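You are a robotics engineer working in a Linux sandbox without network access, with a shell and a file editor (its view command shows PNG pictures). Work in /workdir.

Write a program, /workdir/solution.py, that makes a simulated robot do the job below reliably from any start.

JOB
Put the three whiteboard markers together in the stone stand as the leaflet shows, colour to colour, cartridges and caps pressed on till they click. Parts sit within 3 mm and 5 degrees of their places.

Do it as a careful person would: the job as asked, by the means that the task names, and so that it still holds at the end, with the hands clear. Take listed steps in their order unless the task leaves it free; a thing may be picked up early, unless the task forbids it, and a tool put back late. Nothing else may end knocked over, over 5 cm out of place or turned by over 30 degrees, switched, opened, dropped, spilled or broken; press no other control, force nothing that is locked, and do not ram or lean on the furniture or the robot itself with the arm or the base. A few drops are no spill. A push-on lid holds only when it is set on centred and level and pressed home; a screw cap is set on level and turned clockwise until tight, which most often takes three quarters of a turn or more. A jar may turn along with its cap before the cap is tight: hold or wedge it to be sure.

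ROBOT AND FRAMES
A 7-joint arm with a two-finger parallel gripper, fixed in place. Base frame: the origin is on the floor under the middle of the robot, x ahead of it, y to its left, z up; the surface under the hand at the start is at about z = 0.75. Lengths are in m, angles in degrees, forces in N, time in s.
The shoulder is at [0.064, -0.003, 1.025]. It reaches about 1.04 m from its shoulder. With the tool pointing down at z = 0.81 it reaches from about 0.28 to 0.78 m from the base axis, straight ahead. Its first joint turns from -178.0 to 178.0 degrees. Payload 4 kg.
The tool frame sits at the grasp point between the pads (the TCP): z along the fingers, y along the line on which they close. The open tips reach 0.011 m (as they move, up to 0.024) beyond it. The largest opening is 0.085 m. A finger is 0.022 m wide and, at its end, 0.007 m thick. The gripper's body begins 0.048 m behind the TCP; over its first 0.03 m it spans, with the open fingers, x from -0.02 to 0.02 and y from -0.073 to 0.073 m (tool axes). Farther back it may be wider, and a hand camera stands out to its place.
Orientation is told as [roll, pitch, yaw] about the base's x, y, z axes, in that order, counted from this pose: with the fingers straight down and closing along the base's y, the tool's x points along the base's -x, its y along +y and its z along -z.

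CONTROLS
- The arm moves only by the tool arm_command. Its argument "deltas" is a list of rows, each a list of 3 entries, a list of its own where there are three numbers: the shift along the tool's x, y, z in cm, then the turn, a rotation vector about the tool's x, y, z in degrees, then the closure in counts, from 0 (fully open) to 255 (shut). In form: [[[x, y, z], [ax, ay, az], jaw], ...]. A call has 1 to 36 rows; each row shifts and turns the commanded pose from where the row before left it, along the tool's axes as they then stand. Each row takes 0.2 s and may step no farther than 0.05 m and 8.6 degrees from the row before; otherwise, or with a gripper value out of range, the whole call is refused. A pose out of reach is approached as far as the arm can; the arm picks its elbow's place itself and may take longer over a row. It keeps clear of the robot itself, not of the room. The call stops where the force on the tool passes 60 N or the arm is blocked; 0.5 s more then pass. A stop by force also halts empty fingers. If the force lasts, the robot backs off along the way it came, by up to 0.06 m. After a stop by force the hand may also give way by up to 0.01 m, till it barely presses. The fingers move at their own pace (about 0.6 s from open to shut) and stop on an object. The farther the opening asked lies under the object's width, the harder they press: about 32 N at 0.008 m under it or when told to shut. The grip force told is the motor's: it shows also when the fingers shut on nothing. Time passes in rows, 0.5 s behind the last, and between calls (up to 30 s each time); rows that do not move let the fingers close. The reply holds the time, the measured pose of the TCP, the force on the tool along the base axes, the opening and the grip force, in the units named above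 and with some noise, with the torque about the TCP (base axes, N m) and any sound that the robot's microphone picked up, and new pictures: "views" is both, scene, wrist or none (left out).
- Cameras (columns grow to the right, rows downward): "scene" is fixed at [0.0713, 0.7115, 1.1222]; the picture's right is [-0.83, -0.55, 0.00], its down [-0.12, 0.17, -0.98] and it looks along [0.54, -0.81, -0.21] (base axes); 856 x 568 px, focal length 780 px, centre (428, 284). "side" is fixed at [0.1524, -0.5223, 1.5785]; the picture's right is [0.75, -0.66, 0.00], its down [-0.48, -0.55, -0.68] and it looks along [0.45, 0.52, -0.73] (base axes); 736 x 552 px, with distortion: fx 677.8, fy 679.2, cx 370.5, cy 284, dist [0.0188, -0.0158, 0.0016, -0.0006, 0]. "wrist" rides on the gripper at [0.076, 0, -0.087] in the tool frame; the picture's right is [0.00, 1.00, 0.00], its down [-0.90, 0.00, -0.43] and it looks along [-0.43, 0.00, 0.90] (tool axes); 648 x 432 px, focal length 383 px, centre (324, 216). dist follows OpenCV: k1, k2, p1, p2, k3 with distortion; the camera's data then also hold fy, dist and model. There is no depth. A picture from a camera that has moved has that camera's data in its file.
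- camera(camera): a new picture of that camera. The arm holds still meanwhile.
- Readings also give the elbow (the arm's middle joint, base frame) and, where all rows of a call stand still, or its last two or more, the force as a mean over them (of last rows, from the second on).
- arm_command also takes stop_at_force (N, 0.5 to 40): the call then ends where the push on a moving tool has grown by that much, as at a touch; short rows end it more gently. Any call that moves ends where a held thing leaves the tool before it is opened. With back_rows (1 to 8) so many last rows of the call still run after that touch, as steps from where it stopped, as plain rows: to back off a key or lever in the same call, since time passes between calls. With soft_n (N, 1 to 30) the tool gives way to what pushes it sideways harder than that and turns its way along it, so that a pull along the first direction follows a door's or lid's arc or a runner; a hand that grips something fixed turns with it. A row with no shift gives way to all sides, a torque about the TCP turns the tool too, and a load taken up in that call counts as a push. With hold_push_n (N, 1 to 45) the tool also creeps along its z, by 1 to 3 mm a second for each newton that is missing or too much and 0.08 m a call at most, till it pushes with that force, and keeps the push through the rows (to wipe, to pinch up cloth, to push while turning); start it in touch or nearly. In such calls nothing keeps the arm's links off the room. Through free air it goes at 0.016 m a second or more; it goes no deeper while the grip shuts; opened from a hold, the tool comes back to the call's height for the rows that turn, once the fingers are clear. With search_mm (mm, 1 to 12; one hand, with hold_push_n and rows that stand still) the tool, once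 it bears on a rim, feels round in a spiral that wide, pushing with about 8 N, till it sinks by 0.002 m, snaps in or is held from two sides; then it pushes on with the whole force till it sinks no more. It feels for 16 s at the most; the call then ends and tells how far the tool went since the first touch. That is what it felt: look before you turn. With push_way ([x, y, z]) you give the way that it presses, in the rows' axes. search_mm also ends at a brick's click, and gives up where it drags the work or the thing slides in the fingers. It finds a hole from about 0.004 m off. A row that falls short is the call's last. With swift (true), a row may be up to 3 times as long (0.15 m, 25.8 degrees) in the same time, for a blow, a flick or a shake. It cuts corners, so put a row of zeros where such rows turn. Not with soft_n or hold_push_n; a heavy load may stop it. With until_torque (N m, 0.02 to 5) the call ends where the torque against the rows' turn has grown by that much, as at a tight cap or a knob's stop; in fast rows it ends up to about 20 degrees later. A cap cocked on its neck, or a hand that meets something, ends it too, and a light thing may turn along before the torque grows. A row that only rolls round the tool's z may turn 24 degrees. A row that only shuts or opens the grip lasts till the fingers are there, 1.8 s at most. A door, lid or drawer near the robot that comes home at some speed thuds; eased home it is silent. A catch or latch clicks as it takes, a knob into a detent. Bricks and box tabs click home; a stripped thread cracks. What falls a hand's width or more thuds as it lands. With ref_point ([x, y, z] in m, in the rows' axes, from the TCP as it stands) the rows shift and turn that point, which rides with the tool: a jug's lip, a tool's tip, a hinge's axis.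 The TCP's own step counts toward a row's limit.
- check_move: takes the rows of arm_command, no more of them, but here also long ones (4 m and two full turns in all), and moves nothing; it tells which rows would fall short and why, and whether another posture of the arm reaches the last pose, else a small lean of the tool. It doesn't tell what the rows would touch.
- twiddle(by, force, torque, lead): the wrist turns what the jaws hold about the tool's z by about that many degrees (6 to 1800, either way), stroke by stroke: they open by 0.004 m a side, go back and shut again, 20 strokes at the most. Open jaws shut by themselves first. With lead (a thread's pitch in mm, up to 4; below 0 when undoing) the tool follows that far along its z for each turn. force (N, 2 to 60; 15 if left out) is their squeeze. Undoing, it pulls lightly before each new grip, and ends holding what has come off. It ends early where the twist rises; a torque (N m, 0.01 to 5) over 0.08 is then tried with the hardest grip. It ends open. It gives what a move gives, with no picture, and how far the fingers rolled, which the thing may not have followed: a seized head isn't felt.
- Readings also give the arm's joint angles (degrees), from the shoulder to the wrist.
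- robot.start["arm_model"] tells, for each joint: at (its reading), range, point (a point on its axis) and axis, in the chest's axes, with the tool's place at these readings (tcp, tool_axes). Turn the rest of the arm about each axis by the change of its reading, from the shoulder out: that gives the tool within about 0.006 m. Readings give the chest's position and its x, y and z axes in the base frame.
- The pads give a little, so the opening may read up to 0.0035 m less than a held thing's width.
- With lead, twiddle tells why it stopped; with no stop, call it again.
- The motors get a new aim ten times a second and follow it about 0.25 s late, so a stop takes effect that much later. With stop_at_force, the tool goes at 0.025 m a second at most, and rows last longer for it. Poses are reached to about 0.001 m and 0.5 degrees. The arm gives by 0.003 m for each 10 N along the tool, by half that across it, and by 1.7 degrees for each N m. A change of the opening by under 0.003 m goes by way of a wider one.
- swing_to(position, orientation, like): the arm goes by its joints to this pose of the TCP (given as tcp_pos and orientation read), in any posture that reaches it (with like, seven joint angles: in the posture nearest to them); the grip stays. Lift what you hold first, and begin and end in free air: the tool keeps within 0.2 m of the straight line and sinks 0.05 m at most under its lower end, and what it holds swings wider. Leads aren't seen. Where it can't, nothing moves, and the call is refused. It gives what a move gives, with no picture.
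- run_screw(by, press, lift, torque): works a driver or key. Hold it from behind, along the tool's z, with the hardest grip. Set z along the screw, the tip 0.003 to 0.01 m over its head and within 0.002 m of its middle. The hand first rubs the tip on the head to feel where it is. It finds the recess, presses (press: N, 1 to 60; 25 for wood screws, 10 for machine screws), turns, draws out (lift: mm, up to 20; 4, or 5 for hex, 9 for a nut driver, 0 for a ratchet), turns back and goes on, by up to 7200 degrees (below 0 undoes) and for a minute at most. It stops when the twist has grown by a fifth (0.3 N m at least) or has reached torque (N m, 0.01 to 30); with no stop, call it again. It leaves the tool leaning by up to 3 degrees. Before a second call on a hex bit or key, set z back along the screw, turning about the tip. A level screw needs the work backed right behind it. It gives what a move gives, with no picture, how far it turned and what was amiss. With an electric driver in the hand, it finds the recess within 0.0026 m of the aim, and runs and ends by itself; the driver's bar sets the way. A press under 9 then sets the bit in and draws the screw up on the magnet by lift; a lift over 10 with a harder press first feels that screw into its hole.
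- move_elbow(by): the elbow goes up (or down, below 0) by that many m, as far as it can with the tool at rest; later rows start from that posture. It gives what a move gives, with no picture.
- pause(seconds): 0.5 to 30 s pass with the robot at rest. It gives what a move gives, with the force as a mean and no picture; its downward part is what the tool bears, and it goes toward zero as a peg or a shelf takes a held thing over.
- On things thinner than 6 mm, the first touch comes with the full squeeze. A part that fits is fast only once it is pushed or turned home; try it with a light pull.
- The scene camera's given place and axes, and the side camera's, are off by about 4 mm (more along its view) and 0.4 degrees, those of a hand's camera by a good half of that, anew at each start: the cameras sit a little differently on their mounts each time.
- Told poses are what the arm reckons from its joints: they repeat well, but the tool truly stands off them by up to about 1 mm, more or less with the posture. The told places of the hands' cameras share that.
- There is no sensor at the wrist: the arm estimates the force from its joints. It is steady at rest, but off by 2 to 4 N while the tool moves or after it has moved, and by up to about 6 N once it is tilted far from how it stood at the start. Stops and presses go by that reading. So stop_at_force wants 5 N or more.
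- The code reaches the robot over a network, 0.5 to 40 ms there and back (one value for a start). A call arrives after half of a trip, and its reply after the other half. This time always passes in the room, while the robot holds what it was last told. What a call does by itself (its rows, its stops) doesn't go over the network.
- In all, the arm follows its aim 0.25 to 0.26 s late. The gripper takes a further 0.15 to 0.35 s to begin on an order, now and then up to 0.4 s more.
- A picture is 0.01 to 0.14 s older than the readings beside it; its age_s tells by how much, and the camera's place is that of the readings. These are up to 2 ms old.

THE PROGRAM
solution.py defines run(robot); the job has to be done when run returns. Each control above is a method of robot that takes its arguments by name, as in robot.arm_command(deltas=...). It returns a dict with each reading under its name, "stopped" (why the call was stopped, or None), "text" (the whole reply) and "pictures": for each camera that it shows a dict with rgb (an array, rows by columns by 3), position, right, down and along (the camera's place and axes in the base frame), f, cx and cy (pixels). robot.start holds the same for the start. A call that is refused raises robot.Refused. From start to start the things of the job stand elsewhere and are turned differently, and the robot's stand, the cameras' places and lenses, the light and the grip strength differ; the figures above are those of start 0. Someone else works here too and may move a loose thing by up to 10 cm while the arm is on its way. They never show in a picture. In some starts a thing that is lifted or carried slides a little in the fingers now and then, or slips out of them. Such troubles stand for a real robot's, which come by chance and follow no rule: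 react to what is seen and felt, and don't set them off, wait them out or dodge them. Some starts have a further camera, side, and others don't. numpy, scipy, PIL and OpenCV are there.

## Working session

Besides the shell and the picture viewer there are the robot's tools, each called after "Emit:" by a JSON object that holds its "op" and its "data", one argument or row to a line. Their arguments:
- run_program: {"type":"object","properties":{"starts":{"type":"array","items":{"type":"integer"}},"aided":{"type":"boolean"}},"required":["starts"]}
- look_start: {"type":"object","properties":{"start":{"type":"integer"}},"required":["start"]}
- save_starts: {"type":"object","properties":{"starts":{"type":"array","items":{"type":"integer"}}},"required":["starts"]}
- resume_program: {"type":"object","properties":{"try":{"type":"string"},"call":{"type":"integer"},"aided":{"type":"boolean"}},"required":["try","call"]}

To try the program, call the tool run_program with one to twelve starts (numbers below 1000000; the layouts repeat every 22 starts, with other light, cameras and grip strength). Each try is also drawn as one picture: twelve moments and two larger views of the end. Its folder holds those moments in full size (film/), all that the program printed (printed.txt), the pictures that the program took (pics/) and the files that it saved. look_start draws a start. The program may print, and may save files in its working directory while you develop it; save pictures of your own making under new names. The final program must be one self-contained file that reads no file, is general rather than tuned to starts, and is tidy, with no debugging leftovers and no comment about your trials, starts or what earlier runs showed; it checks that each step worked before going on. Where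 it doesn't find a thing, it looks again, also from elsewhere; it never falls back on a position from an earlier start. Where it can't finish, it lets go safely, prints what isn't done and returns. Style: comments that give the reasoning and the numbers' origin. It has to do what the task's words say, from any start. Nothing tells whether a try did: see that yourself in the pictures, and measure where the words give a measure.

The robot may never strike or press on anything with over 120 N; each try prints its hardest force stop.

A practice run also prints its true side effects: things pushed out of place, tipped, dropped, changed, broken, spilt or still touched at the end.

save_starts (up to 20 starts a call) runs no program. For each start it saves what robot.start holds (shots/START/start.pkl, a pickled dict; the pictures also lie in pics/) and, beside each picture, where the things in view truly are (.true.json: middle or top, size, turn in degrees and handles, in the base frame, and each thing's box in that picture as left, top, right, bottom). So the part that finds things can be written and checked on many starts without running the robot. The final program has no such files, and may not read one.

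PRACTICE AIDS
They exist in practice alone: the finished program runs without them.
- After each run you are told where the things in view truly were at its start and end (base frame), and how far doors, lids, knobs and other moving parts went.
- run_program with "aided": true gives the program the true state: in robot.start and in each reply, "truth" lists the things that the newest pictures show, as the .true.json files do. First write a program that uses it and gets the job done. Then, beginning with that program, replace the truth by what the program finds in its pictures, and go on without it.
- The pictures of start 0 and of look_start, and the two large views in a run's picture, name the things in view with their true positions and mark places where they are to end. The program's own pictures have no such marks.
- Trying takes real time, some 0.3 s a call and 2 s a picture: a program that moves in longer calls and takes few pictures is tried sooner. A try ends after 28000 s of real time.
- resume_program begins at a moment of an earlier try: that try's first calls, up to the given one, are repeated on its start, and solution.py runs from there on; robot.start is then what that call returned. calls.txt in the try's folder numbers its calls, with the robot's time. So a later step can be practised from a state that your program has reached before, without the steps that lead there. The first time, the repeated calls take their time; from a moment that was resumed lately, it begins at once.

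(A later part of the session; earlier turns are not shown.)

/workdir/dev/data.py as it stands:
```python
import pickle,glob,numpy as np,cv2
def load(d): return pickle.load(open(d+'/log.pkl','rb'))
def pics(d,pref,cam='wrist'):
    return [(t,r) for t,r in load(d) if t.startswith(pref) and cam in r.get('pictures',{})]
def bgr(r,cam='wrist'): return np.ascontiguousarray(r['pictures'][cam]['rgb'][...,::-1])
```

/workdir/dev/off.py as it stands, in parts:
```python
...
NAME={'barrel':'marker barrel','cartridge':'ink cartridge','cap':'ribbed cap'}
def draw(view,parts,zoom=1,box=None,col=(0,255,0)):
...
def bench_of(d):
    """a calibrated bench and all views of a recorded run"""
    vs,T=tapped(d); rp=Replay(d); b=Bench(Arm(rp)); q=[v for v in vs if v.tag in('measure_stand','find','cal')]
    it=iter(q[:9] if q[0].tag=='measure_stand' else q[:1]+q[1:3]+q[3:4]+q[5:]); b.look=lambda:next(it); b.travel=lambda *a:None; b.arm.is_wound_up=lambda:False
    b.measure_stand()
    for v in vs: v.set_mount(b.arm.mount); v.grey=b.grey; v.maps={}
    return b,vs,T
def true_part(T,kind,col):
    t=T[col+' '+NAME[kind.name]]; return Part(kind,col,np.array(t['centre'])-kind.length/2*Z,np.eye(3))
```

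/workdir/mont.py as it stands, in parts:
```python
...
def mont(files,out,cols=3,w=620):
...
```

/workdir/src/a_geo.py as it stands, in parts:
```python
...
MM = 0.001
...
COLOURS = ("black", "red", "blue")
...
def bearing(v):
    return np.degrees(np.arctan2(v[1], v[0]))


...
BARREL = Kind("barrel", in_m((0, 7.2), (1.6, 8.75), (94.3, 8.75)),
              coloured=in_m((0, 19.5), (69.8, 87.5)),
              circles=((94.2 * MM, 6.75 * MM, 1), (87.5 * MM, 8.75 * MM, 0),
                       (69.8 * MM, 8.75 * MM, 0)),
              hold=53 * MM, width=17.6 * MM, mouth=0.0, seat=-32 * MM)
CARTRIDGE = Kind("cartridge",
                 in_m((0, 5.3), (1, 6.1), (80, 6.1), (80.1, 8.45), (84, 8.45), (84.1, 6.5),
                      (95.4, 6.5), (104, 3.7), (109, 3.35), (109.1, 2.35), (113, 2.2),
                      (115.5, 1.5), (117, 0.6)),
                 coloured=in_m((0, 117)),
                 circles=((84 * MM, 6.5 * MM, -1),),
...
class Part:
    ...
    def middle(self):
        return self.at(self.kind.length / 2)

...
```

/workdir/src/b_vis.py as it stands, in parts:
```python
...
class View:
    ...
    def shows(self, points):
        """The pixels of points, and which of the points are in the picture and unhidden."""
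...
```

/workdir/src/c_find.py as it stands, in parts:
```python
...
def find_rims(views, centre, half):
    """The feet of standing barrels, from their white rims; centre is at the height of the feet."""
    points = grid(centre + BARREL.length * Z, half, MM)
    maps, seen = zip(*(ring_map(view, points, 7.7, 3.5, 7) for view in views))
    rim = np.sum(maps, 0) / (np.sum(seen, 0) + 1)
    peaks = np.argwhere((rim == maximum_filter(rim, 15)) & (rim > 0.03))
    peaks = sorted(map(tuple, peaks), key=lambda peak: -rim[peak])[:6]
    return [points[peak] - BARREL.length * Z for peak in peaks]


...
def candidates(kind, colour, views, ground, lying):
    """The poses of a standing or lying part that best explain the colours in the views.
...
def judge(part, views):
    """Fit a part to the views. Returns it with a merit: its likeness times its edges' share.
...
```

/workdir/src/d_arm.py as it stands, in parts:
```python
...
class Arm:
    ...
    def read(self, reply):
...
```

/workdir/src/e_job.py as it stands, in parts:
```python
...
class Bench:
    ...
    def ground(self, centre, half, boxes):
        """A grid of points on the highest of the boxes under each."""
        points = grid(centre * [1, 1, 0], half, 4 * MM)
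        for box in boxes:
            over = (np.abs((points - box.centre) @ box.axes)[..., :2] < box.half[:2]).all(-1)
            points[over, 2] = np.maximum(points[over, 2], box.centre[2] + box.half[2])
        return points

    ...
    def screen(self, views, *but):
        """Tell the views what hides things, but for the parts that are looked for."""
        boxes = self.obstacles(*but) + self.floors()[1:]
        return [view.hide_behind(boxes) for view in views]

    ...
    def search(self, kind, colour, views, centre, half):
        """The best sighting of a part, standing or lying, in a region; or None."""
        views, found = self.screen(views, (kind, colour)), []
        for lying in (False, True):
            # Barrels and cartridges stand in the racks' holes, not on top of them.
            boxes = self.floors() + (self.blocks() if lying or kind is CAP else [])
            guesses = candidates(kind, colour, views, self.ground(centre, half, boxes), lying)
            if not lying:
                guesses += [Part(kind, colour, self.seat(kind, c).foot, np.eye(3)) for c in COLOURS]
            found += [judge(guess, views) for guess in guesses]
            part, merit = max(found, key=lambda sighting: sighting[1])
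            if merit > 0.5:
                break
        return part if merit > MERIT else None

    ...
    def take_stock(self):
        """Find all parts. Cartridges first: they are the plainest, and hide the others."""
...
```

```bash
cd /workdir; cat src/f_job.py; cat build.sh; cat dev/dbg.py dev/tap.py dev/off.py
```

```text
# ---------------------------------------------------------------- the job

OPENING = 30 * MM      # 6 mm to spare on either side of a part, and little room needed
TOUCH = 6              # N; the force reading is off by up to 4 N while the arm moves
FIRM = 25              # N; the hardest press, about three times what a click takes


def upright_pose(held, foot, heading):
    """The pose of the tool that stands the held part up with its foot at a point."""
    axes = hand_axes(np.degrees(np.arctan2(held.axis[0], -held.axis[2])), heading)
    axes = turn(swing(axes @ held.axis, Z)) @ axes
    return foot - axes @ held.foot, axes


def gripped(part, position, axes):
    """A part in the tool frame, once the pads have brought it into the plane between them."""
    part = part.seen_from(position, axes)
    up = unit(part.axis * [1, 0, 1])
    return Part(part.kind, part.colour, part.foot * [1, 0, 1],
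                np.stack([np.cross(Y, up), Y, up], 1))


class Job:
    def __init__(self, robot):
        self.arm = Arm(robot)
        self.bench = Bench(self.arm)
        self.done = set()
        self.taken_from = None     # the pose of the tool where it gripped what it holds

    # -- planning

    def room(self, pose, *but):
        """The least gap between the opened hand at a pose and what stands near."""
        return clearance(hand_boxes(*pose, OPENING), self.bench.obstacles(*but))

    def placings(self, held):
        """Headings from which the hand can put a held part in place, the best first."""
        seat = self.bench.seat(*held.key).foot
        over = seat + (held.kind.mouth - held.kind.seat + 10 * MM) * Z
        own = [(kind, held.colour) for kind in KINDS]
        options = []
        for swivel in range(-165, 166, 15):
            # Square to the row of holes, the neighbours are least in the way.
            heading = bearing(self.bench.stand[1][:, 0]) + swivel
            poses = [upright_pose(held, foot, heading) for foot in (over, seat)]
            if all(0.255 < stretch(*pose) < 0.712 for pose in poses):
                room = self.room(poses[1], *own)
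                roll = lean_and_roll(*poses[1])[1]
                if room > 2 * MM and abs(roll) < 165:
                    options.append((abs(roll) / 45 + 3 * ramp(room, 8 * MM, 2 * MM), heading, poses))
        return sorted(options, key=lambda option: option[0])

    def grasps(self, part):
        """Poses of the tool that grip a part and touch nothing else, each with a cost."""
        floors, reach = self.bench.floors(), tip_reach(part.kind.width)
        if part.tilt < UPRIGHT:
            # At a lean of 10 the camera sees the most of a held part; more lean reaches farther.
            frame, lifts = turn(swing(Z, part.axis)), (0, 7, 14) if part.kind is CAP else (0,)
            ways = [(lean, bearing(part.foot) + swivel, abs(lean - 10) / 12 + abs(swivel) / 40)
                    for lean in (0, 10, 18, 25, 33) for swivel in range(-150, 151, 15)]
        else:
            # The more the hand comes from the part's top end, the less it must lean at the
            # stand. It is best with the camera at that end, since that will be uppermost.
            frame, lifts = axes_along(part.axis), (0, 6) if part.kind is CAP else (0,)
            ways = [(sign * (part.tilt - slant), 90 - 90 * sign, abs(slant - 25) / 15 + 1 - sign)
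                    for slant in (-15, 0, 12, 25, 35, 45) for sign in (1, -1)]
        for (lean, heading, cost), lift in itertools.product(ways, lifts):
            axes = frame @ hand_axes(lean, heading)
            cos, sin = np.abs([np.cos(np.radians(lean)), np.sin(np.radians(lean))])
            # The part's axis crosses the pads in their middle, 19 mm from the tips, or nearer
            # to the tips where the table leaves no room. The pads are 22 mm wide.
            for depth in np.arange(19, 0, -1) * MM:
                point = part.at(part.kind.hold + lift * MM + depth * cos + 11 * MM * sin)
                position = point - (reach - depth) * axes[:, 2]
                if clearance(hand_boxes(position, axes, part.kind.width), floors) > 1 * MM:
                    break
            else:
                continue
            if all(0.25 < stretch(position + rise * Z, axes) < 0.712 for rise in (0, 0.04)):
                room = self.room((position, axes), part.key)
                if room > 1.5 * MM:
                    yield cost + lift / 5 + 3 * ramp(room, 8 * MM, 1.5 * MM), position, axes

    def plan(self, part):
        """The best grip for which the arm can go all the way to the part's place."""
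        bench, checks = self.bench, 0
        for _, position, axes in sorted(self.grasps(part), key=lambda grasp: grasp[0]):
            way_in = bench.route(self.arm.aim, (position, axes))
            for _, _, poses in self.placings(gripped(part, position, axes))[:4]:
                if self.arm.reaches(way_in + bench.route((position, axes), poses[0]) + poses[1:]):
                    return position, axes
                checks += 1
            if checks > 60:
                break
        raise Trouble(f"the hand cannot get at the {part}")

    # -- picking up

    def pick(self, part):
        arm, bench = self.arm, self.bench
        position, axes = self.plan(part)
        arm.jaw = jaw_for(OPENING)
        tips = heights(hand_boxes(position, axes, OPENING)).min()
        hover = (heights([part.box()]).max() + 8 * MM - tips) * Z
        bench.travel(position + hover, axes)
        # A last look from over the part, in case it was moved while the arm was on its way.
        upright = part.tilt < UPRIGHT
        part = Part(*part.key, part.foot, axes_along(part.axis))
        seen, share = fit(part, bench.screen([bench.look()], part.key),
                          (2, 2, 0.1, 0.1, 0.1) if upright else (0.1, 2, 2, 3, 0.1),
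                          part.kind.hold)
        shift = seen.at(part.kind.hold) - part.at(part.kind.hold)
        if share < 0.35 or np.linalg.norm(shift) > 3 * MM:
            raise Trouble(f"the {part} is not where it was a moment ago")
        position = position + shift
        arm.settle(position + hover, axes, 0.6 * MM)
        for _ in range(2):
            arrived = arm.move((position, axes), step=4 * MM, guard=TOUCH)
            if not arrived and arm.position[2] > position[2] + 3 * MM:
                raise Trouble(f"the fingers met something on the way down to the {part}")
            if arrived:
                arm.settle(position, axes, 0.6 * MM)
            self.taken_from = arm.position, arm.axes
            arm.set_jaw(SHUT)
            if abs(arm.gap - part.kind.width) < 2 * MM:
                bench.held = gripped(seen, *self.taken_from)
                del bench.parts[part.key]
                # Straight up and slowly, till a racked part is out of its 28 mm deep hole.
                return bench.go((arm.aim[0] + 40 * MM * Z, arm.aim[1]), step=8 * MM, free=False)
            # Too wide a gap on a cartridge is its collar: the neck is a little higher.
            gap, position = arm.gap, position + 2 * MM * seen.axis
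            arm.set_jaw(jaw_for(OPENING))
            if gap < part.kind.width:
                break
        raise Trouble(f"the fingers closed to {gap / MM:.0f} mm, which is not the {part}'s width")

    def check_held(self, view):
        """Measure how the part sits in the fingers; it may have slid or turned."""
        bench = self.bench
        view.hide_behind(bench.obstacles())
        part, pivot = bench.held.placed(view.position, view.axes), bench.held.kind.hold + 10 * MM
        spread = (1, 0.4, 3, 0.4, 2)
        best, share = fit(part, [view], spread, pivot, 1.5 * MM)
        if share < 0.5:
            for slide, tilt in itertools.product((0, -6, -12, 6), (0, -6, 6, -14, 14)):
                axes = turn(tilt * part.axes[:, 1]) @ part.axes
                foot = part.at(pivot) + (slide * MM - pivot) * axes[:, 2]
                other, better = fit(Part(*part.key, foot, axes), [view], spread, pivot, 1.5 * MM)
                if better > share + 0.1:
                    best, share = other, better
        bench.held = best.seen_from(view.position, view.axes)

    # -- putting in

    def sight_mouth(self, heading):
        """Look at the place, with the part in hand. Returns the middle of what it must meet."""
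        bench, (kind, colour) = self.bench, self.bench.held.key
        lean = np.degrees(np.arctan2(bench.held.axis[0], -bench.held.axis[2]))
        if not 0 <= lean + 3 <= 40:
            lean, heading = 25, bearing(bench.rings[colour])
        for _ in range(2):
            # From nearly straight above, a wrong height does not make for a wrong place.
            mouth = bench.rings[colour] + kind.mouth * Z
            axes = hand_axes(lean, heading)
            view = bench.look_from(mouth + 0.12 * Z - 15 * MM * unit(axes[:, 0] * [1, 1, 0]), axes)
            if bench.stand_shows_in(view):
                break
            bench.follow_stand()
        self.check_held(view)
        if kind is BARREL:
            return bench.rings[colour]
        base = bench.parts[KINDS[KINDS.index(kind) - 1], colour]
        base, share = fit(base, bench.screen([view], base.key), (2, 2, 0.1, 0.5, 0.5),
                          0.8 * base.kind.length)
        if share < 0.3 or not bench.in_stand(base):
            self.done.discard(base.key)
            raise Trouble(f"the {base} is no longer in its place")
        return base.at(base.kind.length)

    def insert(self):
        arm, bench = self.arm, self.bench
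        kind, colour = bench.held.key
        for _, heading, poses in self.placings(bench.held):
            if arm.reaches(bench.route(arm.aim, poses[0]) + poses[1:]):
                break
        else:
            raise Trouble(f"the hand cannot take the {bench.held} to its place")
        mouth = self.sight_mouth(heading)
        bench.travel(*upright_pose(bench.held, mouth + 8 * MM * Z, heading))
        self.check_held(bench.look())
        # Should it land on the rim, try again a little to each side.
        sides = [np.zeros(3)] + [radius * MM * turn(angle * Z) @ X for radius in (1.5, 3)
                                 for angle in (0, 180, 90, 270, 45, 225, 135, 315)]
        for side in sides:
            arm.settle(*upright_pose(bench.held, mouth + side + 4 * MM * Z, heading))
            entered = arm.move(upright_pose(bench.held, mouth + side - 9 * MM * Z, heading),
                               step=1.5 * MM, guard=TOUCH - 1, free=False)
            bench.check_grip()
            if entered:
                break
            bench.go((arm.position + 6 * MM * Z, arm.axes), step=5 * MM)
            self.check_held(bench.look())
        else:
            raise Trouble(f"the {bench.held} does not go in")
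        # The barrel has play in its hole: lead the marker to the hole's middle on the way down.
        seat = bench.seat(kind, colour)
        arm.clicked = False
        arm.move(upright_pose(bench.held, seat.foot + 12 * MM * Z + side / 2, heading),
                 upright_pose(bench.held, seat.foot - 8 * MM * Z + side / 2, heading),
                 step=3 * MM, guard=TOUCH, free=False)
        if kind is not BARREL:
            self.press()
        bench.held, bench.parts[seat.key] = None, seat
        arm.set_jaw(jaw_for(OPENING))

    def press(self):
        """Push down till it clicks, then ease off. The arm gives 1 mm for each 1.4 N."""
        arm = self.arm
        arm.stay(2)
        (position, axes), slack = arm.aim, arm.force[2]
        for depth in np.arange(4, 25, 3) * MM:
            if arm.clicked or arm.force[2] - slack > FIRM:
                break
            arm.move((position - depth * Z, axes), step=2 * MM, free=False)
        if arm.aim[0][2] < position[2]:
            arm.move((np.r_[position[:2], arm.position[2] + 1 * MM], axes), step=4 * MM, free=False)

    def let_go(self):
        """Put a held part back where it came from, and draw the opened hand up."""
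        arm, bench = self.arm, self.bench
        if bench.held:
            position, axes = self.taken_from
            try:
                bench.travel(position + 50 * MM * Z, axes)
                arm.move((position, axes), step=3 * MM, guard=TOUCH)
                bench.parts[bench.held.key] = bench.held.placed(arm.position, arm.axes)
            finally:
                bench.held = None
        arm.set_jaw(jaw_for(OPENING))

    # -- the steps

    def install(self, kind, colour):
        """Take one part a step on. Returns whether it is seen to be home."""
        bench = self.bench
        part = bench.find(kind, colour)
        if bench.in_stand(part):
            proud = part.foot[2] - bench.seat(kind, colour).foot[2]
            if proud < 2 * MM:
                return True
        self.pick(part)
        self.insert()
        return False

    def work(self):
        bench = self.bench
        bench.go_home()
        bench.measure_stand()
        bench.take_stock()
        steps = [(kind, colour) for kind in KINDS for colour in COLOURS]
        tries = dict.fromkeys(steps, 3)
        while True:
            ready = [(kind, colour) for kind, colour in steps
                     if (kind, colour) not in self.done and tries[kind, colour]
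                     and all((k, colour) in self.done for k in KINDS[:KINDS.index(kind)])]
            if not ready:
                break
            tries[ready[0]] -= 1
            try:
                if self.install(*ready[0]):
                    self.done.add(ready[0])
            except Trouble as trouble:
                print(f"Trying again: {trouble}.")
                self.let_go()
        bench.go_home()


def run(robot):
    job = Job(robot)
    job.work()
    missing = [f"{c} {k.name}" for k in KINDS for c in COLOURS if (k, c) not in job.done]
    print("Not in place: " + ", ".join(missing) if missing else "All three markers are together.")
#!/bin/sh
# build.sh: clean program; build.sh d [hook]: with recording and logging
cd /workdir
if [ "$1" = d ]; then cat src/[a-z]_*.py dev/tap.py dev/dbg.py $2 > solution.py; else cat src/[a-z]_*.py > solution.py; fi
python3 -c "import ast;ast.parse(open('solution.py').read())"

_run=run
NAME={'barrel':'marker barrel','cartridge':'ink cartridge','cap':'ribbed cap'}
def _wrap(cls,name,after=None,before=None):
    f=getattr(cls,name)
    def g(self,*a,**k):
        old=TAP.tag; TAP.tag=name if name not in ('move','press') else old
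        if before: before(self,*a,**k)
        try: r=f(self,*a,**k)
        finally: TAP.tag=old
        if after: after(self,r,*a,**k)
        return r
    setattr(cls,name,g)
def _n(): return '[%d]'%(len(TAP.log)-1)
def _err(p):
    t=TAP.T.get(p.colour+' '+NAME[p.kind.name])
    return '' if not t else 'err%s tilt%.1f/%d'%(np.round((p.middle-t['centre'])*1000,1),p.tilt,t['tilt'])
def run(robot):
    global TAP,judge,mouth_first,fit
    out=sys.stdout; sys.stdout=open('out.txt','w'); np.set_printoptions(precision=1,suppress=True,linewidth=170)
    TAP=Tap(robot); LAST={}
    j0,m0,f0=judge,mouth_first,fit
    def judge(p,v): r=j0(p,v); LAST['m']=r[1]; return r
    def fit(*a,**k): r=f0(*a,**k); LAST['s']=r[1]; return r
    def mouth_first(p,v): r=m0(p,v); print('  mouth sure %.2f bearing %.0f'%(r[1],bearing(r[0].axis))); return r
    _wrap(Bench,'measure_stand',lambda s,r:print(_n(),'mount',s.arm.mount[0]*1000,{c:np.round(v*1000,1).tolist() for c,v in s.rings.items()}))
    _wrap(Bench,'survey',lambda s,r,w,wide=False:print(_n(),'survey',wide,[(k[1],k[0].name[:3],_err(s.parts[k]) if k in s.parts else 'MISSING') for k in w if k not in s.parts or len(w)<9]))
    _wrap(Bench,'inspect',lambda s,r,p:print(_n(),'inspect',p,'merit %.2f'%LAST['m'],r and _err(r),r and s.in_stand(r) and (r.foot-s.seat(*r.key).foot)*1000))
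    _wrap(Bench,'follow_stand',lambda s,r:print(_n(),'FOLLOW STAND',s.rings))
    _wrap(Arm,'unwind',lambda s,r:print(_n(),'unwind ->',s.joints),lambda s:print('  joints',s.joints))
    _wrap(Job,'plan',lambda s,r,p:print(_n(),' plan lean %.0f roll %.0f room %.1f'%(np.linalg.norm(lean_and_roll(*r)[0]),lean_and_roll(*r)[1],s.room(r,p.key)*1000)))
    _wrap(Job,'pick',lambda s,r,p:print(_n(),' picked share %.2f gap %.1f'%(LAST['s'],s.arm.gap*1000)))
    def hb(s,v): LAST['h']=s.bench.held
    def ha(s,r,v):
        p=s.bench.held.placed(v.position,v.axes); o=LAST['h'].placed(v.position,v.axes)
        print(_n(),' held share %.2f dfoot'%LAST['s'],(p.foot-o.foot)*1000,'dtilt',swing(o.axis,p.axis)[:2],_err(p)); TAP.log[-1][1]['held']=(p.kind.name,p.colour,o.foot,o.axes,p.foot,p.axes); TAP.log[-1][1]['mount']=s.arm.mount
    _wrap(Job,'check_held',ha,hb)
    _wrap(Job,'sight_mouth',lambda s,r,h:print(_n(),' mouth heading %.0f share %.2f'%(h,LAST['s']),(r-s.bench.rings[s.bench.held.colour])*1000))
    def ma(s,r,*p,**k):
        if not r or not k.get('free',True) and k.get('step')!=8*MM: print(_n(),'   move',r,'short',(s.position-p[-1][0])*1000,'F',s.force,'click' if s.clicked else '',(TAP.log[-1][1]['stopped'] or '')[:50] if 'as much as was asked' not in (TAP.log[-1][1]['stopped'] or '') else '')
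    _wrap(Arm,'move',ma)
    _wrap(Job,'press',lambda s,r:print(_n(),' pressed, click',s.arm.clicked))
    _wrap(Job,'insert')
    HOOK()
    try: _run(TAP)
    except Exception:
        import traceback; traceback.print_exc(file=sys.stdout); out.write('CRASH\n')
    finally:
        TAP.save(); sys.stdout.flush(); out.write(''.join(l for l in open('out.txt') if l.startswith(('Try','Not','All')))[-600:]); sys.stdout=out
def HOOK(): pass


# ---- development only: records every call
import pickle, sys
class Tap:
    def __init__(s,r): s.r=r; s.start=r.start; s.Refused=r.Refused; s.log=[('start',dict(r.start))]; s.tag=''; s.T={}; s.note(r.start)
    def note(s,rep):
        for t in rep.get('truth',[]) or []: s.T[t['name']]=t
    def __getattr__(s,n):
        def f(**k):
            rep=getattr(s.r,n)(**k); s.note(rep); d=dict(rep); d['call']=n
            if d.get('pictures'):
                d['pictures']={c:dict(p,rgb=cv2.imencode('.png',p['rgb'])[1]) for c,p in d['pictures'].items()}
            s.log.append((s.tag,d)); return rep
        return f
    def save(s): pickle.dump(s.log,open('log.pkl','wb'))
# offline helpers
import sys; sys.path[:0]=['/workdir','/workdir/dev']
import glob,pickle,time
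from data import *; from mont import mont
exec(''.join(open(f).read() for f in sorted(glob.glob('/workdir/src/[a-z]_*.py'))))
np.set_printoptions(precision=2,suppress=True,linewidth=170)
DS=sorted(glob.glob('runs/008_start*')+glob.glob('runs/009_start*'))
def nominal():
    al=np.array([-0.430,0,0.9028]); r=Y
    return np.array([0.0757,0,-0.087]),np.stack([r,np.cross(al,r),al],1)
def views_of(d,pref=''):
    out=[];gap=0.085
    for t,r in load(d):
        gap=r.get('finger_gap',gap)
        if t.startswith(pref) and 'wrist' in r.get('pictures',{}) and 'pose' in r:
            v=View(r['pictures']['wrist'],r['pose'][0],r['pose'][1],gap,nominal()); v.tag=t; v.truth={x['name']:x for x in r.get('truth',[])}; out.append(v)
    return out
NAME={'barrel':'marker barrel','cartridge':'ink cartridge','cap':'ribbed cap'}
def draw(view,parts,zoom=1,box=None,col=(0,255,0)):
    im=np.uint8(view.rgb[...,::-1]).copy()
    im=np.uint8(255*(im/255.)**0.7)
    u0=v0=0
    if box is not None:
        c,w,h=box; u0=int(np.clip(c[0]-w/2,0,648-w)); v0=int(np.clip(c[1]-h/2,0,432-h)); im=im[v0:v0+h,u0:u0+w]
    im=cv2.resize(im,None,fx=zoom,fy=zoom,interpolation=cv2.INTER_CUBIC)
    for p in parts:
        P=edge_points(p,view.eye)[0]; px,seen=view.shows(P)
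        for (u,v),s in zip(px,seen):
            if abs(u)<2000 and abs(v)<2000: cv2.circle(im,(int((u-u0+0.5)*zoom),int((v-v0+0.5)*zoom)),1 if zoom>2 else 0,col if s else (255,0,255),-1)
    return im
D2=sorted(glob.glob('runs/011_start*'))
def tapped(d,mount=None):
    L=pickle.load(open(d+'/log.pkl','rb')); out=[]; T={}
    for i,(t,r) in enumerate(L):
        for x in r.get('truth',[]) or []: T[x['name']]=x
        if 'wrist' in (r.get('pictures') or {}) and 'tcp_pos' in r:
            p=dict(r['pictures']['wrist']); 
            if p['rgb'].ndim<3: p['rgb']=cv2.imdecode(p['rgb'],1)
            R=Rotation.from_euler('xyz',r['orientation'],degrees=True).as_matrix()@np.diag([-1.,1,-1]); P=np.array(r['tcp_pos'])
            if mount is None: mount=(R.T@(p['position']-P),Rotation.from_matrix(R.T@np.stack([p[k] for k in('right','down','along')],1)).as_matrix())
            v=View(p,P,R,r['finger_gap'],mount); v.tag=t; v.truth=dict(T); v.mount=mount; v.i=i; v.rep=r; out.append(v)
    return out,T
def tagged(vs,t): return [v for v in vs if v.tag.startswith(t)]
def prep(d):
    vs,T=tapped(d); rings=find_rings(tagged(vs,'find')[0],0.801); cal=tagged(vs,'find')+tagged(vs,'cal')
    m,rings=calibrate(cal,rings,vs[0].mount); S=rings[1]
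    for v in vs: v.set_mount(m)
    P=np.array([[S[0]+dx,S[1]+dy,.801] for dx in(-.028,.028) for dy in np.arange(-.09,.09,.02)])
    grey=np.median(np.log(vs[0].sample(vs[0].rgb,vs[0].project(P)[0])+8),0)
    o=S-0.051*Z
    B=[Box.spanning(*s).placed(o,np.eye(3)) for s in [((-37,37),(-100,100),(0,51)),((-45,5),(132,298),(0,37)),((17,63),(-295,-135),(0,37))]]
    for v in vs: v.grey=grey; v.hide_behind(B)
    G=grid(o+[-0.06,-0.05,0],(0.22,0.44),0.004); G[...,2]+=0.009*((abs(G[...,0]-S[0])<.145)&(abs(G[...,1]-S[1])<.32))
    return vs,T,S,B,G
class Replay:
    class Refused(Exception): pass
    def __init__(s,d):
        s.L=pickle.load(open(d+'/log.pkl','rb')); s.i=0; s.start=s.dec(s.L[0][1]); s.T={}
    def dec(s,r):
        r=dict(r)
        if r.get('pictures'): r['pictures']={c:dict(p,rgb=cv2.imdecode(p['rgb'],1) if p['rgb'].ndim<3 else p['rgb']) for c,p in r['pictures'].items()}
        return r
    def __getattr__(s,n):
        def f(**k):
            s.i+=1
            while s.L[s.i][1]['call']!=n: s.i+=1
            r=s.dec(s.L[s.i][1])
            for t in r.get('truth',[]) or []: s.T[t['name']]=t
            return r
        return f
def bench_of(d):
    """a calibrated bench and all views of a recorded run"""
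    vs,T=tapped(d); rp=Replay(d); b=Bench(Arm(rp)); q=[v for v in vs if v.tag in('measure_stand','find','cal')]
    it=iter(q[:9] if q[0].tag=='measure_stand' else q[:1]+q[1:3]+q[3:4]+q[5:]); b.look=lambda:next(it); b.travel=lambda *a:None; b.arm.is_wound_up=lambda:False
    b.measure_stand()
    for v in vs: v.set_mount(b.arm.mount); v.grey=b.grey; v.maps={}
    return b,vs,T
def true_part(T,kind,col):
    t=T[col+' '+NAME[kind.name]]; return Part(kind,col,np.array(t['centre'])-kind.length/2*Z,np.eye(3))
```

```bash
cd /workdir; python3 - <<'E'
import re
p='src/e_job.py'; s=open(p).read()
old='''            guesses = candidates(kind, colour, views, self.ground(centre, half, boxes), lying)
            if not lying:
'''
new='''            if kind is BARREL and not lying:
                feet = find_rims(views, np.r_[centre[:2], self.board[0][2] + 9 * MM], half)
                guesses = [Part(kind, colour, foot, np.eye(3)) for foot in feet]
            else:
                guesses = candidates(kind, colour, views, self.ground(centre, half, boxes), lying)
            if not lying:
'''
assert old in s
s=s.replace(old,new); open(p,'w').write(s)
p='src/c_find.py'; s=open(p).read()
s=s.replace("(rim > 0.03))","(rim > 0.2))"); open(p,'w').write(s)
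E
cat > dev/t1.py <<'E'
exec(open('dev/off.py').read())
d=sys.argv[1]
b,vs,T=bench_of(d)
sv=[v for v in vs if v.tag=='survey'][:12]
it=iter(sv); b.look_from=lambda *a:next(it)
t=time.time(); b.take_stock(); print(time.time()-t)
for k,p in b.parts.items():
    print(p, (p.middle-T[p.colour+' '+NAME[p.kind.name]]['centre'])*1000, p.tilt)
print(b.board[0]-b.stand[0], bearing(b.board[1][:,0]))
E
python3 dev/t1.py runs/012_start0
```

```text
37.841949462890625
black cartridge [0.85 0.1  0.23] 0.3517996063356912
red cartridge [ 0.83 -0.17  0.54] 0.4731381276696948
blue cartridge [1.29 0.26 0.31] 0.7435311393255082
black barrel [0.76 1.21 0.43] 0.3769710000200984
red barrel [0.79 0.67 0.55] 0.9786273355656127
blue barrel [1.29 1.83 0.36] 1.029001329840397
black cap [ 0.79  0.22 -0.32] 0.8635759773349831
red cap [ 1.14  0.43 -0.48] 0.2313036653115811
blue cap [ 0.48  0.73 -0.55] 0.3214019855891945
[ 0. -0.  0.] -0.042209444166431354
```

```bash
cd /workdir; ./build.sh d
```

```text
(no output)
```

Emit:
{"op": "run_program", "data": {
  "starts": [0],
  "aided": true
}}

```text
start 0: the program ran to its end; ended at 902 s after 553 calls; force stops 0; side effects: none; picture: runs/013_start0/film.png
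truly, at the start (base frame, m): black marker barrel middle [0.63, 0.195, 0.806], turned -90.0 degrees; red marker barrel middle [0.63, 0.14, 0.806], turned -90.0 degrees; blue marker barrel middle [0.63, 0.25, 0.806], turned -90.0 degrees; black ink cartridge middle [0.69, -0.29, 0.817], turned -90.0 degrees; black ribbed cap middle [0.624, -0.363, 0.772], turned -175.0 degrees; red ink cartridge middle [0.69, -0.18, 0.817], turned -90.0 degrees; red ribbed cap middle [0.583, -0.049, 0.781], turned -164.0 degrees; blue ink cartridge middle [0.69, -0.235, 0.817], turned -90.0 degrees; blue ribbed cap middle [0.526, 0.057, 0.781], turned 3.0 degrees; wooden bead middle [0.536, 0.358, 0.771], turned -90.0 degrees; wooden bead middle [0.545, 0.371, 0.771], turned 35.0 degrees; wooden bead middle [0.55, 0.351, 0.771], turned -65.0 degrees; wooden bead middle [0.55, 0.385, 0.771], turned 160.0 degrees; wooden bead middle [0.559, 0.364, 0.771], turned 60.0 degrees; wooden bead middle [0.565, 0.344, 0.771], turned -40.0 degrees; wooden bead middle [0.564, 0.378, 0.771], turned -175.0 degrees
truly, at the end (base frame, m): black marker barrel middle [0.65, 0.04, 0.816], turned -155.0 degrees; red marker barrel middle [0.65, -0.02, 0.816], turned -103.0 degrees; blue marker barrel middle [0.63, 0.25, 0.806], turned -90.0 degrees; black ink cartridge middle [0.65, 0.04, 0.842], turned -38.0 degrees; black ribbed cap middle [0.624, -0.363, 0.772], turned -175.0 degrees; red ink cartridge middle [0.65, -0.02, 0.842], turned -45.0 degrees; red ribbed cap middle [0.583, -0.049, 0.781], turned -164.0 degrees; blue ink cartridge middle [0.69, -0.235, 0.817], turned -90.0 degrees; blue ribbed cap middle [0.526, 0.057, 0.781], turned 3.0 degrees; stone marker stand middle [0.65, -0.02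, 0.78], turned -90.0 degrees; marker work board middle [0.65, -0.02, 0.768], turned -90.0 degrees; marker leaflet middle [0.902, -0.01, 0.883], turned -90.0 degrees
truly, parts that move: paper drawer slides from 0 (shut) to 300 (open) mm: 0 at the start, 0 to 0 on the way, 0 at the end; binder clip lever turns from 0 (shut) to 38 (open) degrees: -0 at the start, -0 to -0 on the way, -0 at the end; case lid turns from 0 (shut) to 170 (open) degrees: -0 at the start, -0 to -0 on the way, -0 at the end; upper notebook cover turns from 0 (shut) to 178 (open) degrees: -0 at the start, -0 to -0 on the way, -0 at the end; lower notebook cover turns from 0 (shut) to 178 (open) degrees: -0 at the start, -0 to -0 on the way, -0 at the end
Trying again: the blue barrel is nowhere to be seen.
Trying again: the blue barrel is nowhere to be seen.
Trying again: the blue barrel is nowhere to be seen.
Trying again: the black cartridge is nowhere to be seen.
Trying again: the black cartridge is nowhere to be seen.
Trying again: the red cartridge is nowhere to be seen.
Trying again: the red cartridge is nowhere to be seen.
Not in place: blue barrel, black cartridge, red cartridge, blue cartridge, black cap, red cap, blue cap
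```

```bash
cd /workdir; cat runs/013_start0/out.txt | cut -c1-220
```

```text
[17] mount [ 76.3  -1.9 -88.1] {'black': [650.8, 40.4, 801.4], 'red': [651.1, -19.6, 801.4], 'blue': [651.4, -79.6, 801.4]}
[41] survey False [('blue', 'bar', 'MISSING')]
[45] inspect black barrel merit 0.54 err[ 0.7  0.9 -0.3] tilt0.2/0 False
[46]  plan lean 10 roll 45 room 12.8
[62]  picked share 0.76 gap 17.6
[65]  held share 0.72 dfoot [-0.1  0.5 -0.5] dtilt [ 0.2 -0.1] err[ 0.7  0.6 -0.8] tilt0.3/0
[65]  mouth heading 0 share 0.72 [0. 0. 0.]
[67]  held share 0.68 dfoot [ 0.2 -0.1  0.1] dtilt [-0.1 -0.1] err[ 1.5  0.9 -0.9] tilt0.2/0
[74]    move True short [0.6 0.  0.1] F [2.2 0.6 0.3]  
[75]    move False short [0.5 0.  6.8] F [-0.3  0.5 -0.4]  
[80] inspect black barrel merit 0.61 err[ 1.1  0.4 -0.7] tilt0.2/0 [ 0.4 -0.2 -1.2]
[84] inspect red barrel merit 0.59 err[ 1.   1.  -0.8] tilt0.2/0 False
[85]  plan lean 10 roll -0 room 24.3
[92]  picked share 0.75 gap 17.2
[95]  held share 0.72 dfoot [-0.6  0.5 -0.2] dtilt [0.3 0.3] err[ 1.2  0.5 -1.5] tilt0.2/0
[95]  mouth heading 0 share 0.72 [0. 0. 0.]
[97]  held share 0.69 dfoot [ 0.3 -0.   0. ] dtilt [-0.1 -0.2] err[ 0.9  0.6 -0.7] tilt0.0/0
[100]    move True short [0.1 0.  0.6] F [1.5 0.9 0.8]  
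[101]    move False short [ 0.3 -0.1  6.5] F [1.3 0.4 1.2]  
[106] inspect red barrel merit 0.60 err[ 1.2  1.  -0.6] tilt0.3/0 [ 0.2 -0.7 -1.1]
[130] survey False [('blue', 'bar', 'MISSING')]
[158] survey True [('blue', 'bar', 'MISSING')]
Trying again: the blue barrel is nowhere to be seen.
  joints [46.3, 9.1, 55.1, 95.5, -12.7, 55.0, 12.1]
[167] unwind -> [-2.2, 7.3, -2.3, 93.9, 0.5, 54.0, -0.1]
[185] survey False [('blue', 'bar', 'MISSING')]
[213] survey True [('blue', 'bar', 'MISSING')]
Trying again: the blue barrel is nowhere to be seen.
[238] survey False [('blue', 'bar', 'MISSING')]
  joints [43.2, 8.3, 50.7, 95.5, -10.8, 54.5, 10.0]
[248] unwind -> [-2.8, 7.1, -3.4, 94.1, 1.0, 53.8, -1.1]
[268] survey True [('blue', 'bar', 'MISSING')]
Trying again: the blue barrel is nowhere to be seen.
[273] inspect black cartridge merit 0.41 err[ 1.2  0.3 -0.2] tilt0.2/0 False
[274]  plan lean 10 roll -30 room 14.7
[287]  picked share 0.68 gap 13.7
[290]  held share 0.69 dfoot [0.7 0.7 2.4] dtilt [0.2 0.2] err[1.4 0.9 1.9] tilt0.4/0
[290]  mouth heading 0 share 0.84 [ 0.4  0.3 61.1]
[292]  held share 0.74 dfoot [ 1.9 -0.2 -0.8] dtilt [-0.1 -1.4] err[2.5 1.2 0.8] tilt1.6/0
[299]    move True short [-0.1 -0.1 -0.1] F [ 0.4 -0.7  0.2]  
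[300]    move False short [0.6 0.  8.3] F [ 0.6 -0.5  1.2] click 
[301]  pressed, click True
[306] inspect black cartridge merit 0.00 None None
[330] survey False [('black', 'car', 'MISSING')]
[358] survey True [('black', 'car', 'MISSING')]
Trying again: the black cartridge is nowhere to be seen.
  joints [43.5, 8.1, 50.8, 95.8, -10.4, 54.3, 9.7]
[369] unwind -> [0.6, 6.8, 0.9, 94.5, -0.3, 53.6, 0.2]
[385] survey False [('black', 'car', 'MISSING')]
[413] survey True [('black', 'car', 'MISSING')]
Trying again: the black cartridge is nowhere to be seen.
[418] inspect red cartridge merit 0.53 err[ 1.4  0.4 -0.9] tilt0.4/0 False
[419]  plan lean 10 roll -30 room 15.4
[427]  picked share 0.65 gap 13.2
[430]  held share 0.72 dfoot [0.  0.3 2. ] dtilt [0.  0.5] err[1.8 0.8 0.8] tilt0.4/1
[430]  mouth heading 0 share 0.86 [ 0.1  0.3 61.2]
[432]  held share 0.79 dfoot [-0.1 -0.1  1.6] dtilt [-0.1  0.6] err[1.8 1.  1.7] tilt0.5/0
[434]    move True short [-0.4  0.2  0. ] F [ 1.   0.3 -0.3] click 
[435]    move False short [0.3 0.  9.8] F [1.9 0.4 1. ] click 
[436]  pressed, click True
[441] inspect red cartridge merit 0.00 None None
[465] survey False [('red', 'car', 'MISSING')]
  joints [42.9, 8.1, 50.6, 96.1, -11.0, 54.0, 10.6]
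[481] unwind -> [0.8, 6.8, 1.5, 94.9, -0.6, 53.3, 1.0]
[497] survey True [('red', 'car', 'MISSING')]
Trying again: the red cartridge is nowhere to be seen.
[522] survey False [('red', 'car', 'MISSING')]
[550] survey True [('red', 'car', 'MISSING')]
Trying again: the red cartridge is nowhere to be seen.
  joints [48.0, 9.4, 57.6, 95.9, -13.9, 54.7, 13.3]
[553] unwind -> [-1.2, 7.3, -0.8, 94.3, -0.8, 53.3, 0.9]
Not in place: blue barrel, black cartridge, red cartridge, blue cartridge, black cap, red cap, blue cap
```

```bash
cd /workdir; cat > dev/t2.py <<'E'
exec(open('dev/off.py').read())
d=sys.argv[1]
b,vs,T=bench_of(d)
T=vs[12].truth
sv=[v for v in vs if v.tag=='survey'][:12]
for k in (CARTRIDGE,):
    for c in COLOURS: b.parts[k,c]=true_part(T,k,c)
for c in COLOURS[:2]: b.parts[BARREL,c]=true_part(T,BARREL,c)
views=b.screen(sv)
feet=find_rims(views,np.r_[b.board[0][:2]-[0.06,0],0.759],(0.25,0.5))
print(np.array(feet)*1000)
for f in feet:
    for c in COLOURS:
        p,m=judge(Part(BARREL,c,f,np.eye(3)),views); print(c,p.foot*1000,m)
p=true_part(T,BARREL,'blue')
ims=[]
for v in views:
    px,seen=v.shows(p.middle[None])
    if 0<px[0,0]<648 and 0<px[0,1]<432: ims.append(draw(v,[],2,(px[0],200,200)))
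mont(ims,'pics/t.png',4,400)
E
cat mont.py; python3 dev/t2.py runs/013_start0
```

```text
import sys,cv2,numpy as np
def mont(files,out,cols=3,w=620):
    ims=[]
    for f in files:
        im=cv2.imread(f) if isinstance(f,str) else f
        if im is None: im=np.zeros((400,600,3),np.uint8)
        im=cv2.resize(im,(w,int(im.shape[0]*w/im.shape[1])),interpolation=cv2.INTER_AREA if im.shape[1]>w else cv2.INTER_CUBIC)
        if isinstance(f,str): cv2.putText(im,f[-34:],(4,14),0,0.45,(0,255,255),1)
        ims.append(im)
    h=max(i.shape[0] for i in ims)
    ims=[np.pad(i,((0,h-i.shape[0]),(0,0),(0,0))) for i in ims]
    while len(ims)%cols: ims.append(np.zeros_like(ims[0]))
    cv2.imwrite(out,np.vstack([np.hstack(ims[i:i+cols]) for i in range(0,len(ims),cols)]))
if __name__=='__main__':
    mont(sys.argv[4:],sys.argv[1],int(sys.argv[2]),int(sys.argv[3]))
[[631.09 195.44 759.  ]
 [630.09 251.44 759.  ]
 [631.09 140.44 759.  ]]
black [630.56 195.05 758.48] 0.0
red [630.56 195.05 758.48] 0.0
blue [630.56 195.05 758.48] 0.0
black [630.99 250.03 758.6 ] 0.0
red [630.99 250.03 758.6 ] 0.0
blue [630.99 250.03 758.6 ] 0.21916810348939708
black [630.79 139.81 758.68] 0.0
red [630.79 139.81 758.68] 0.0
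blue [630.79 139.81 758.68] 0.0
```

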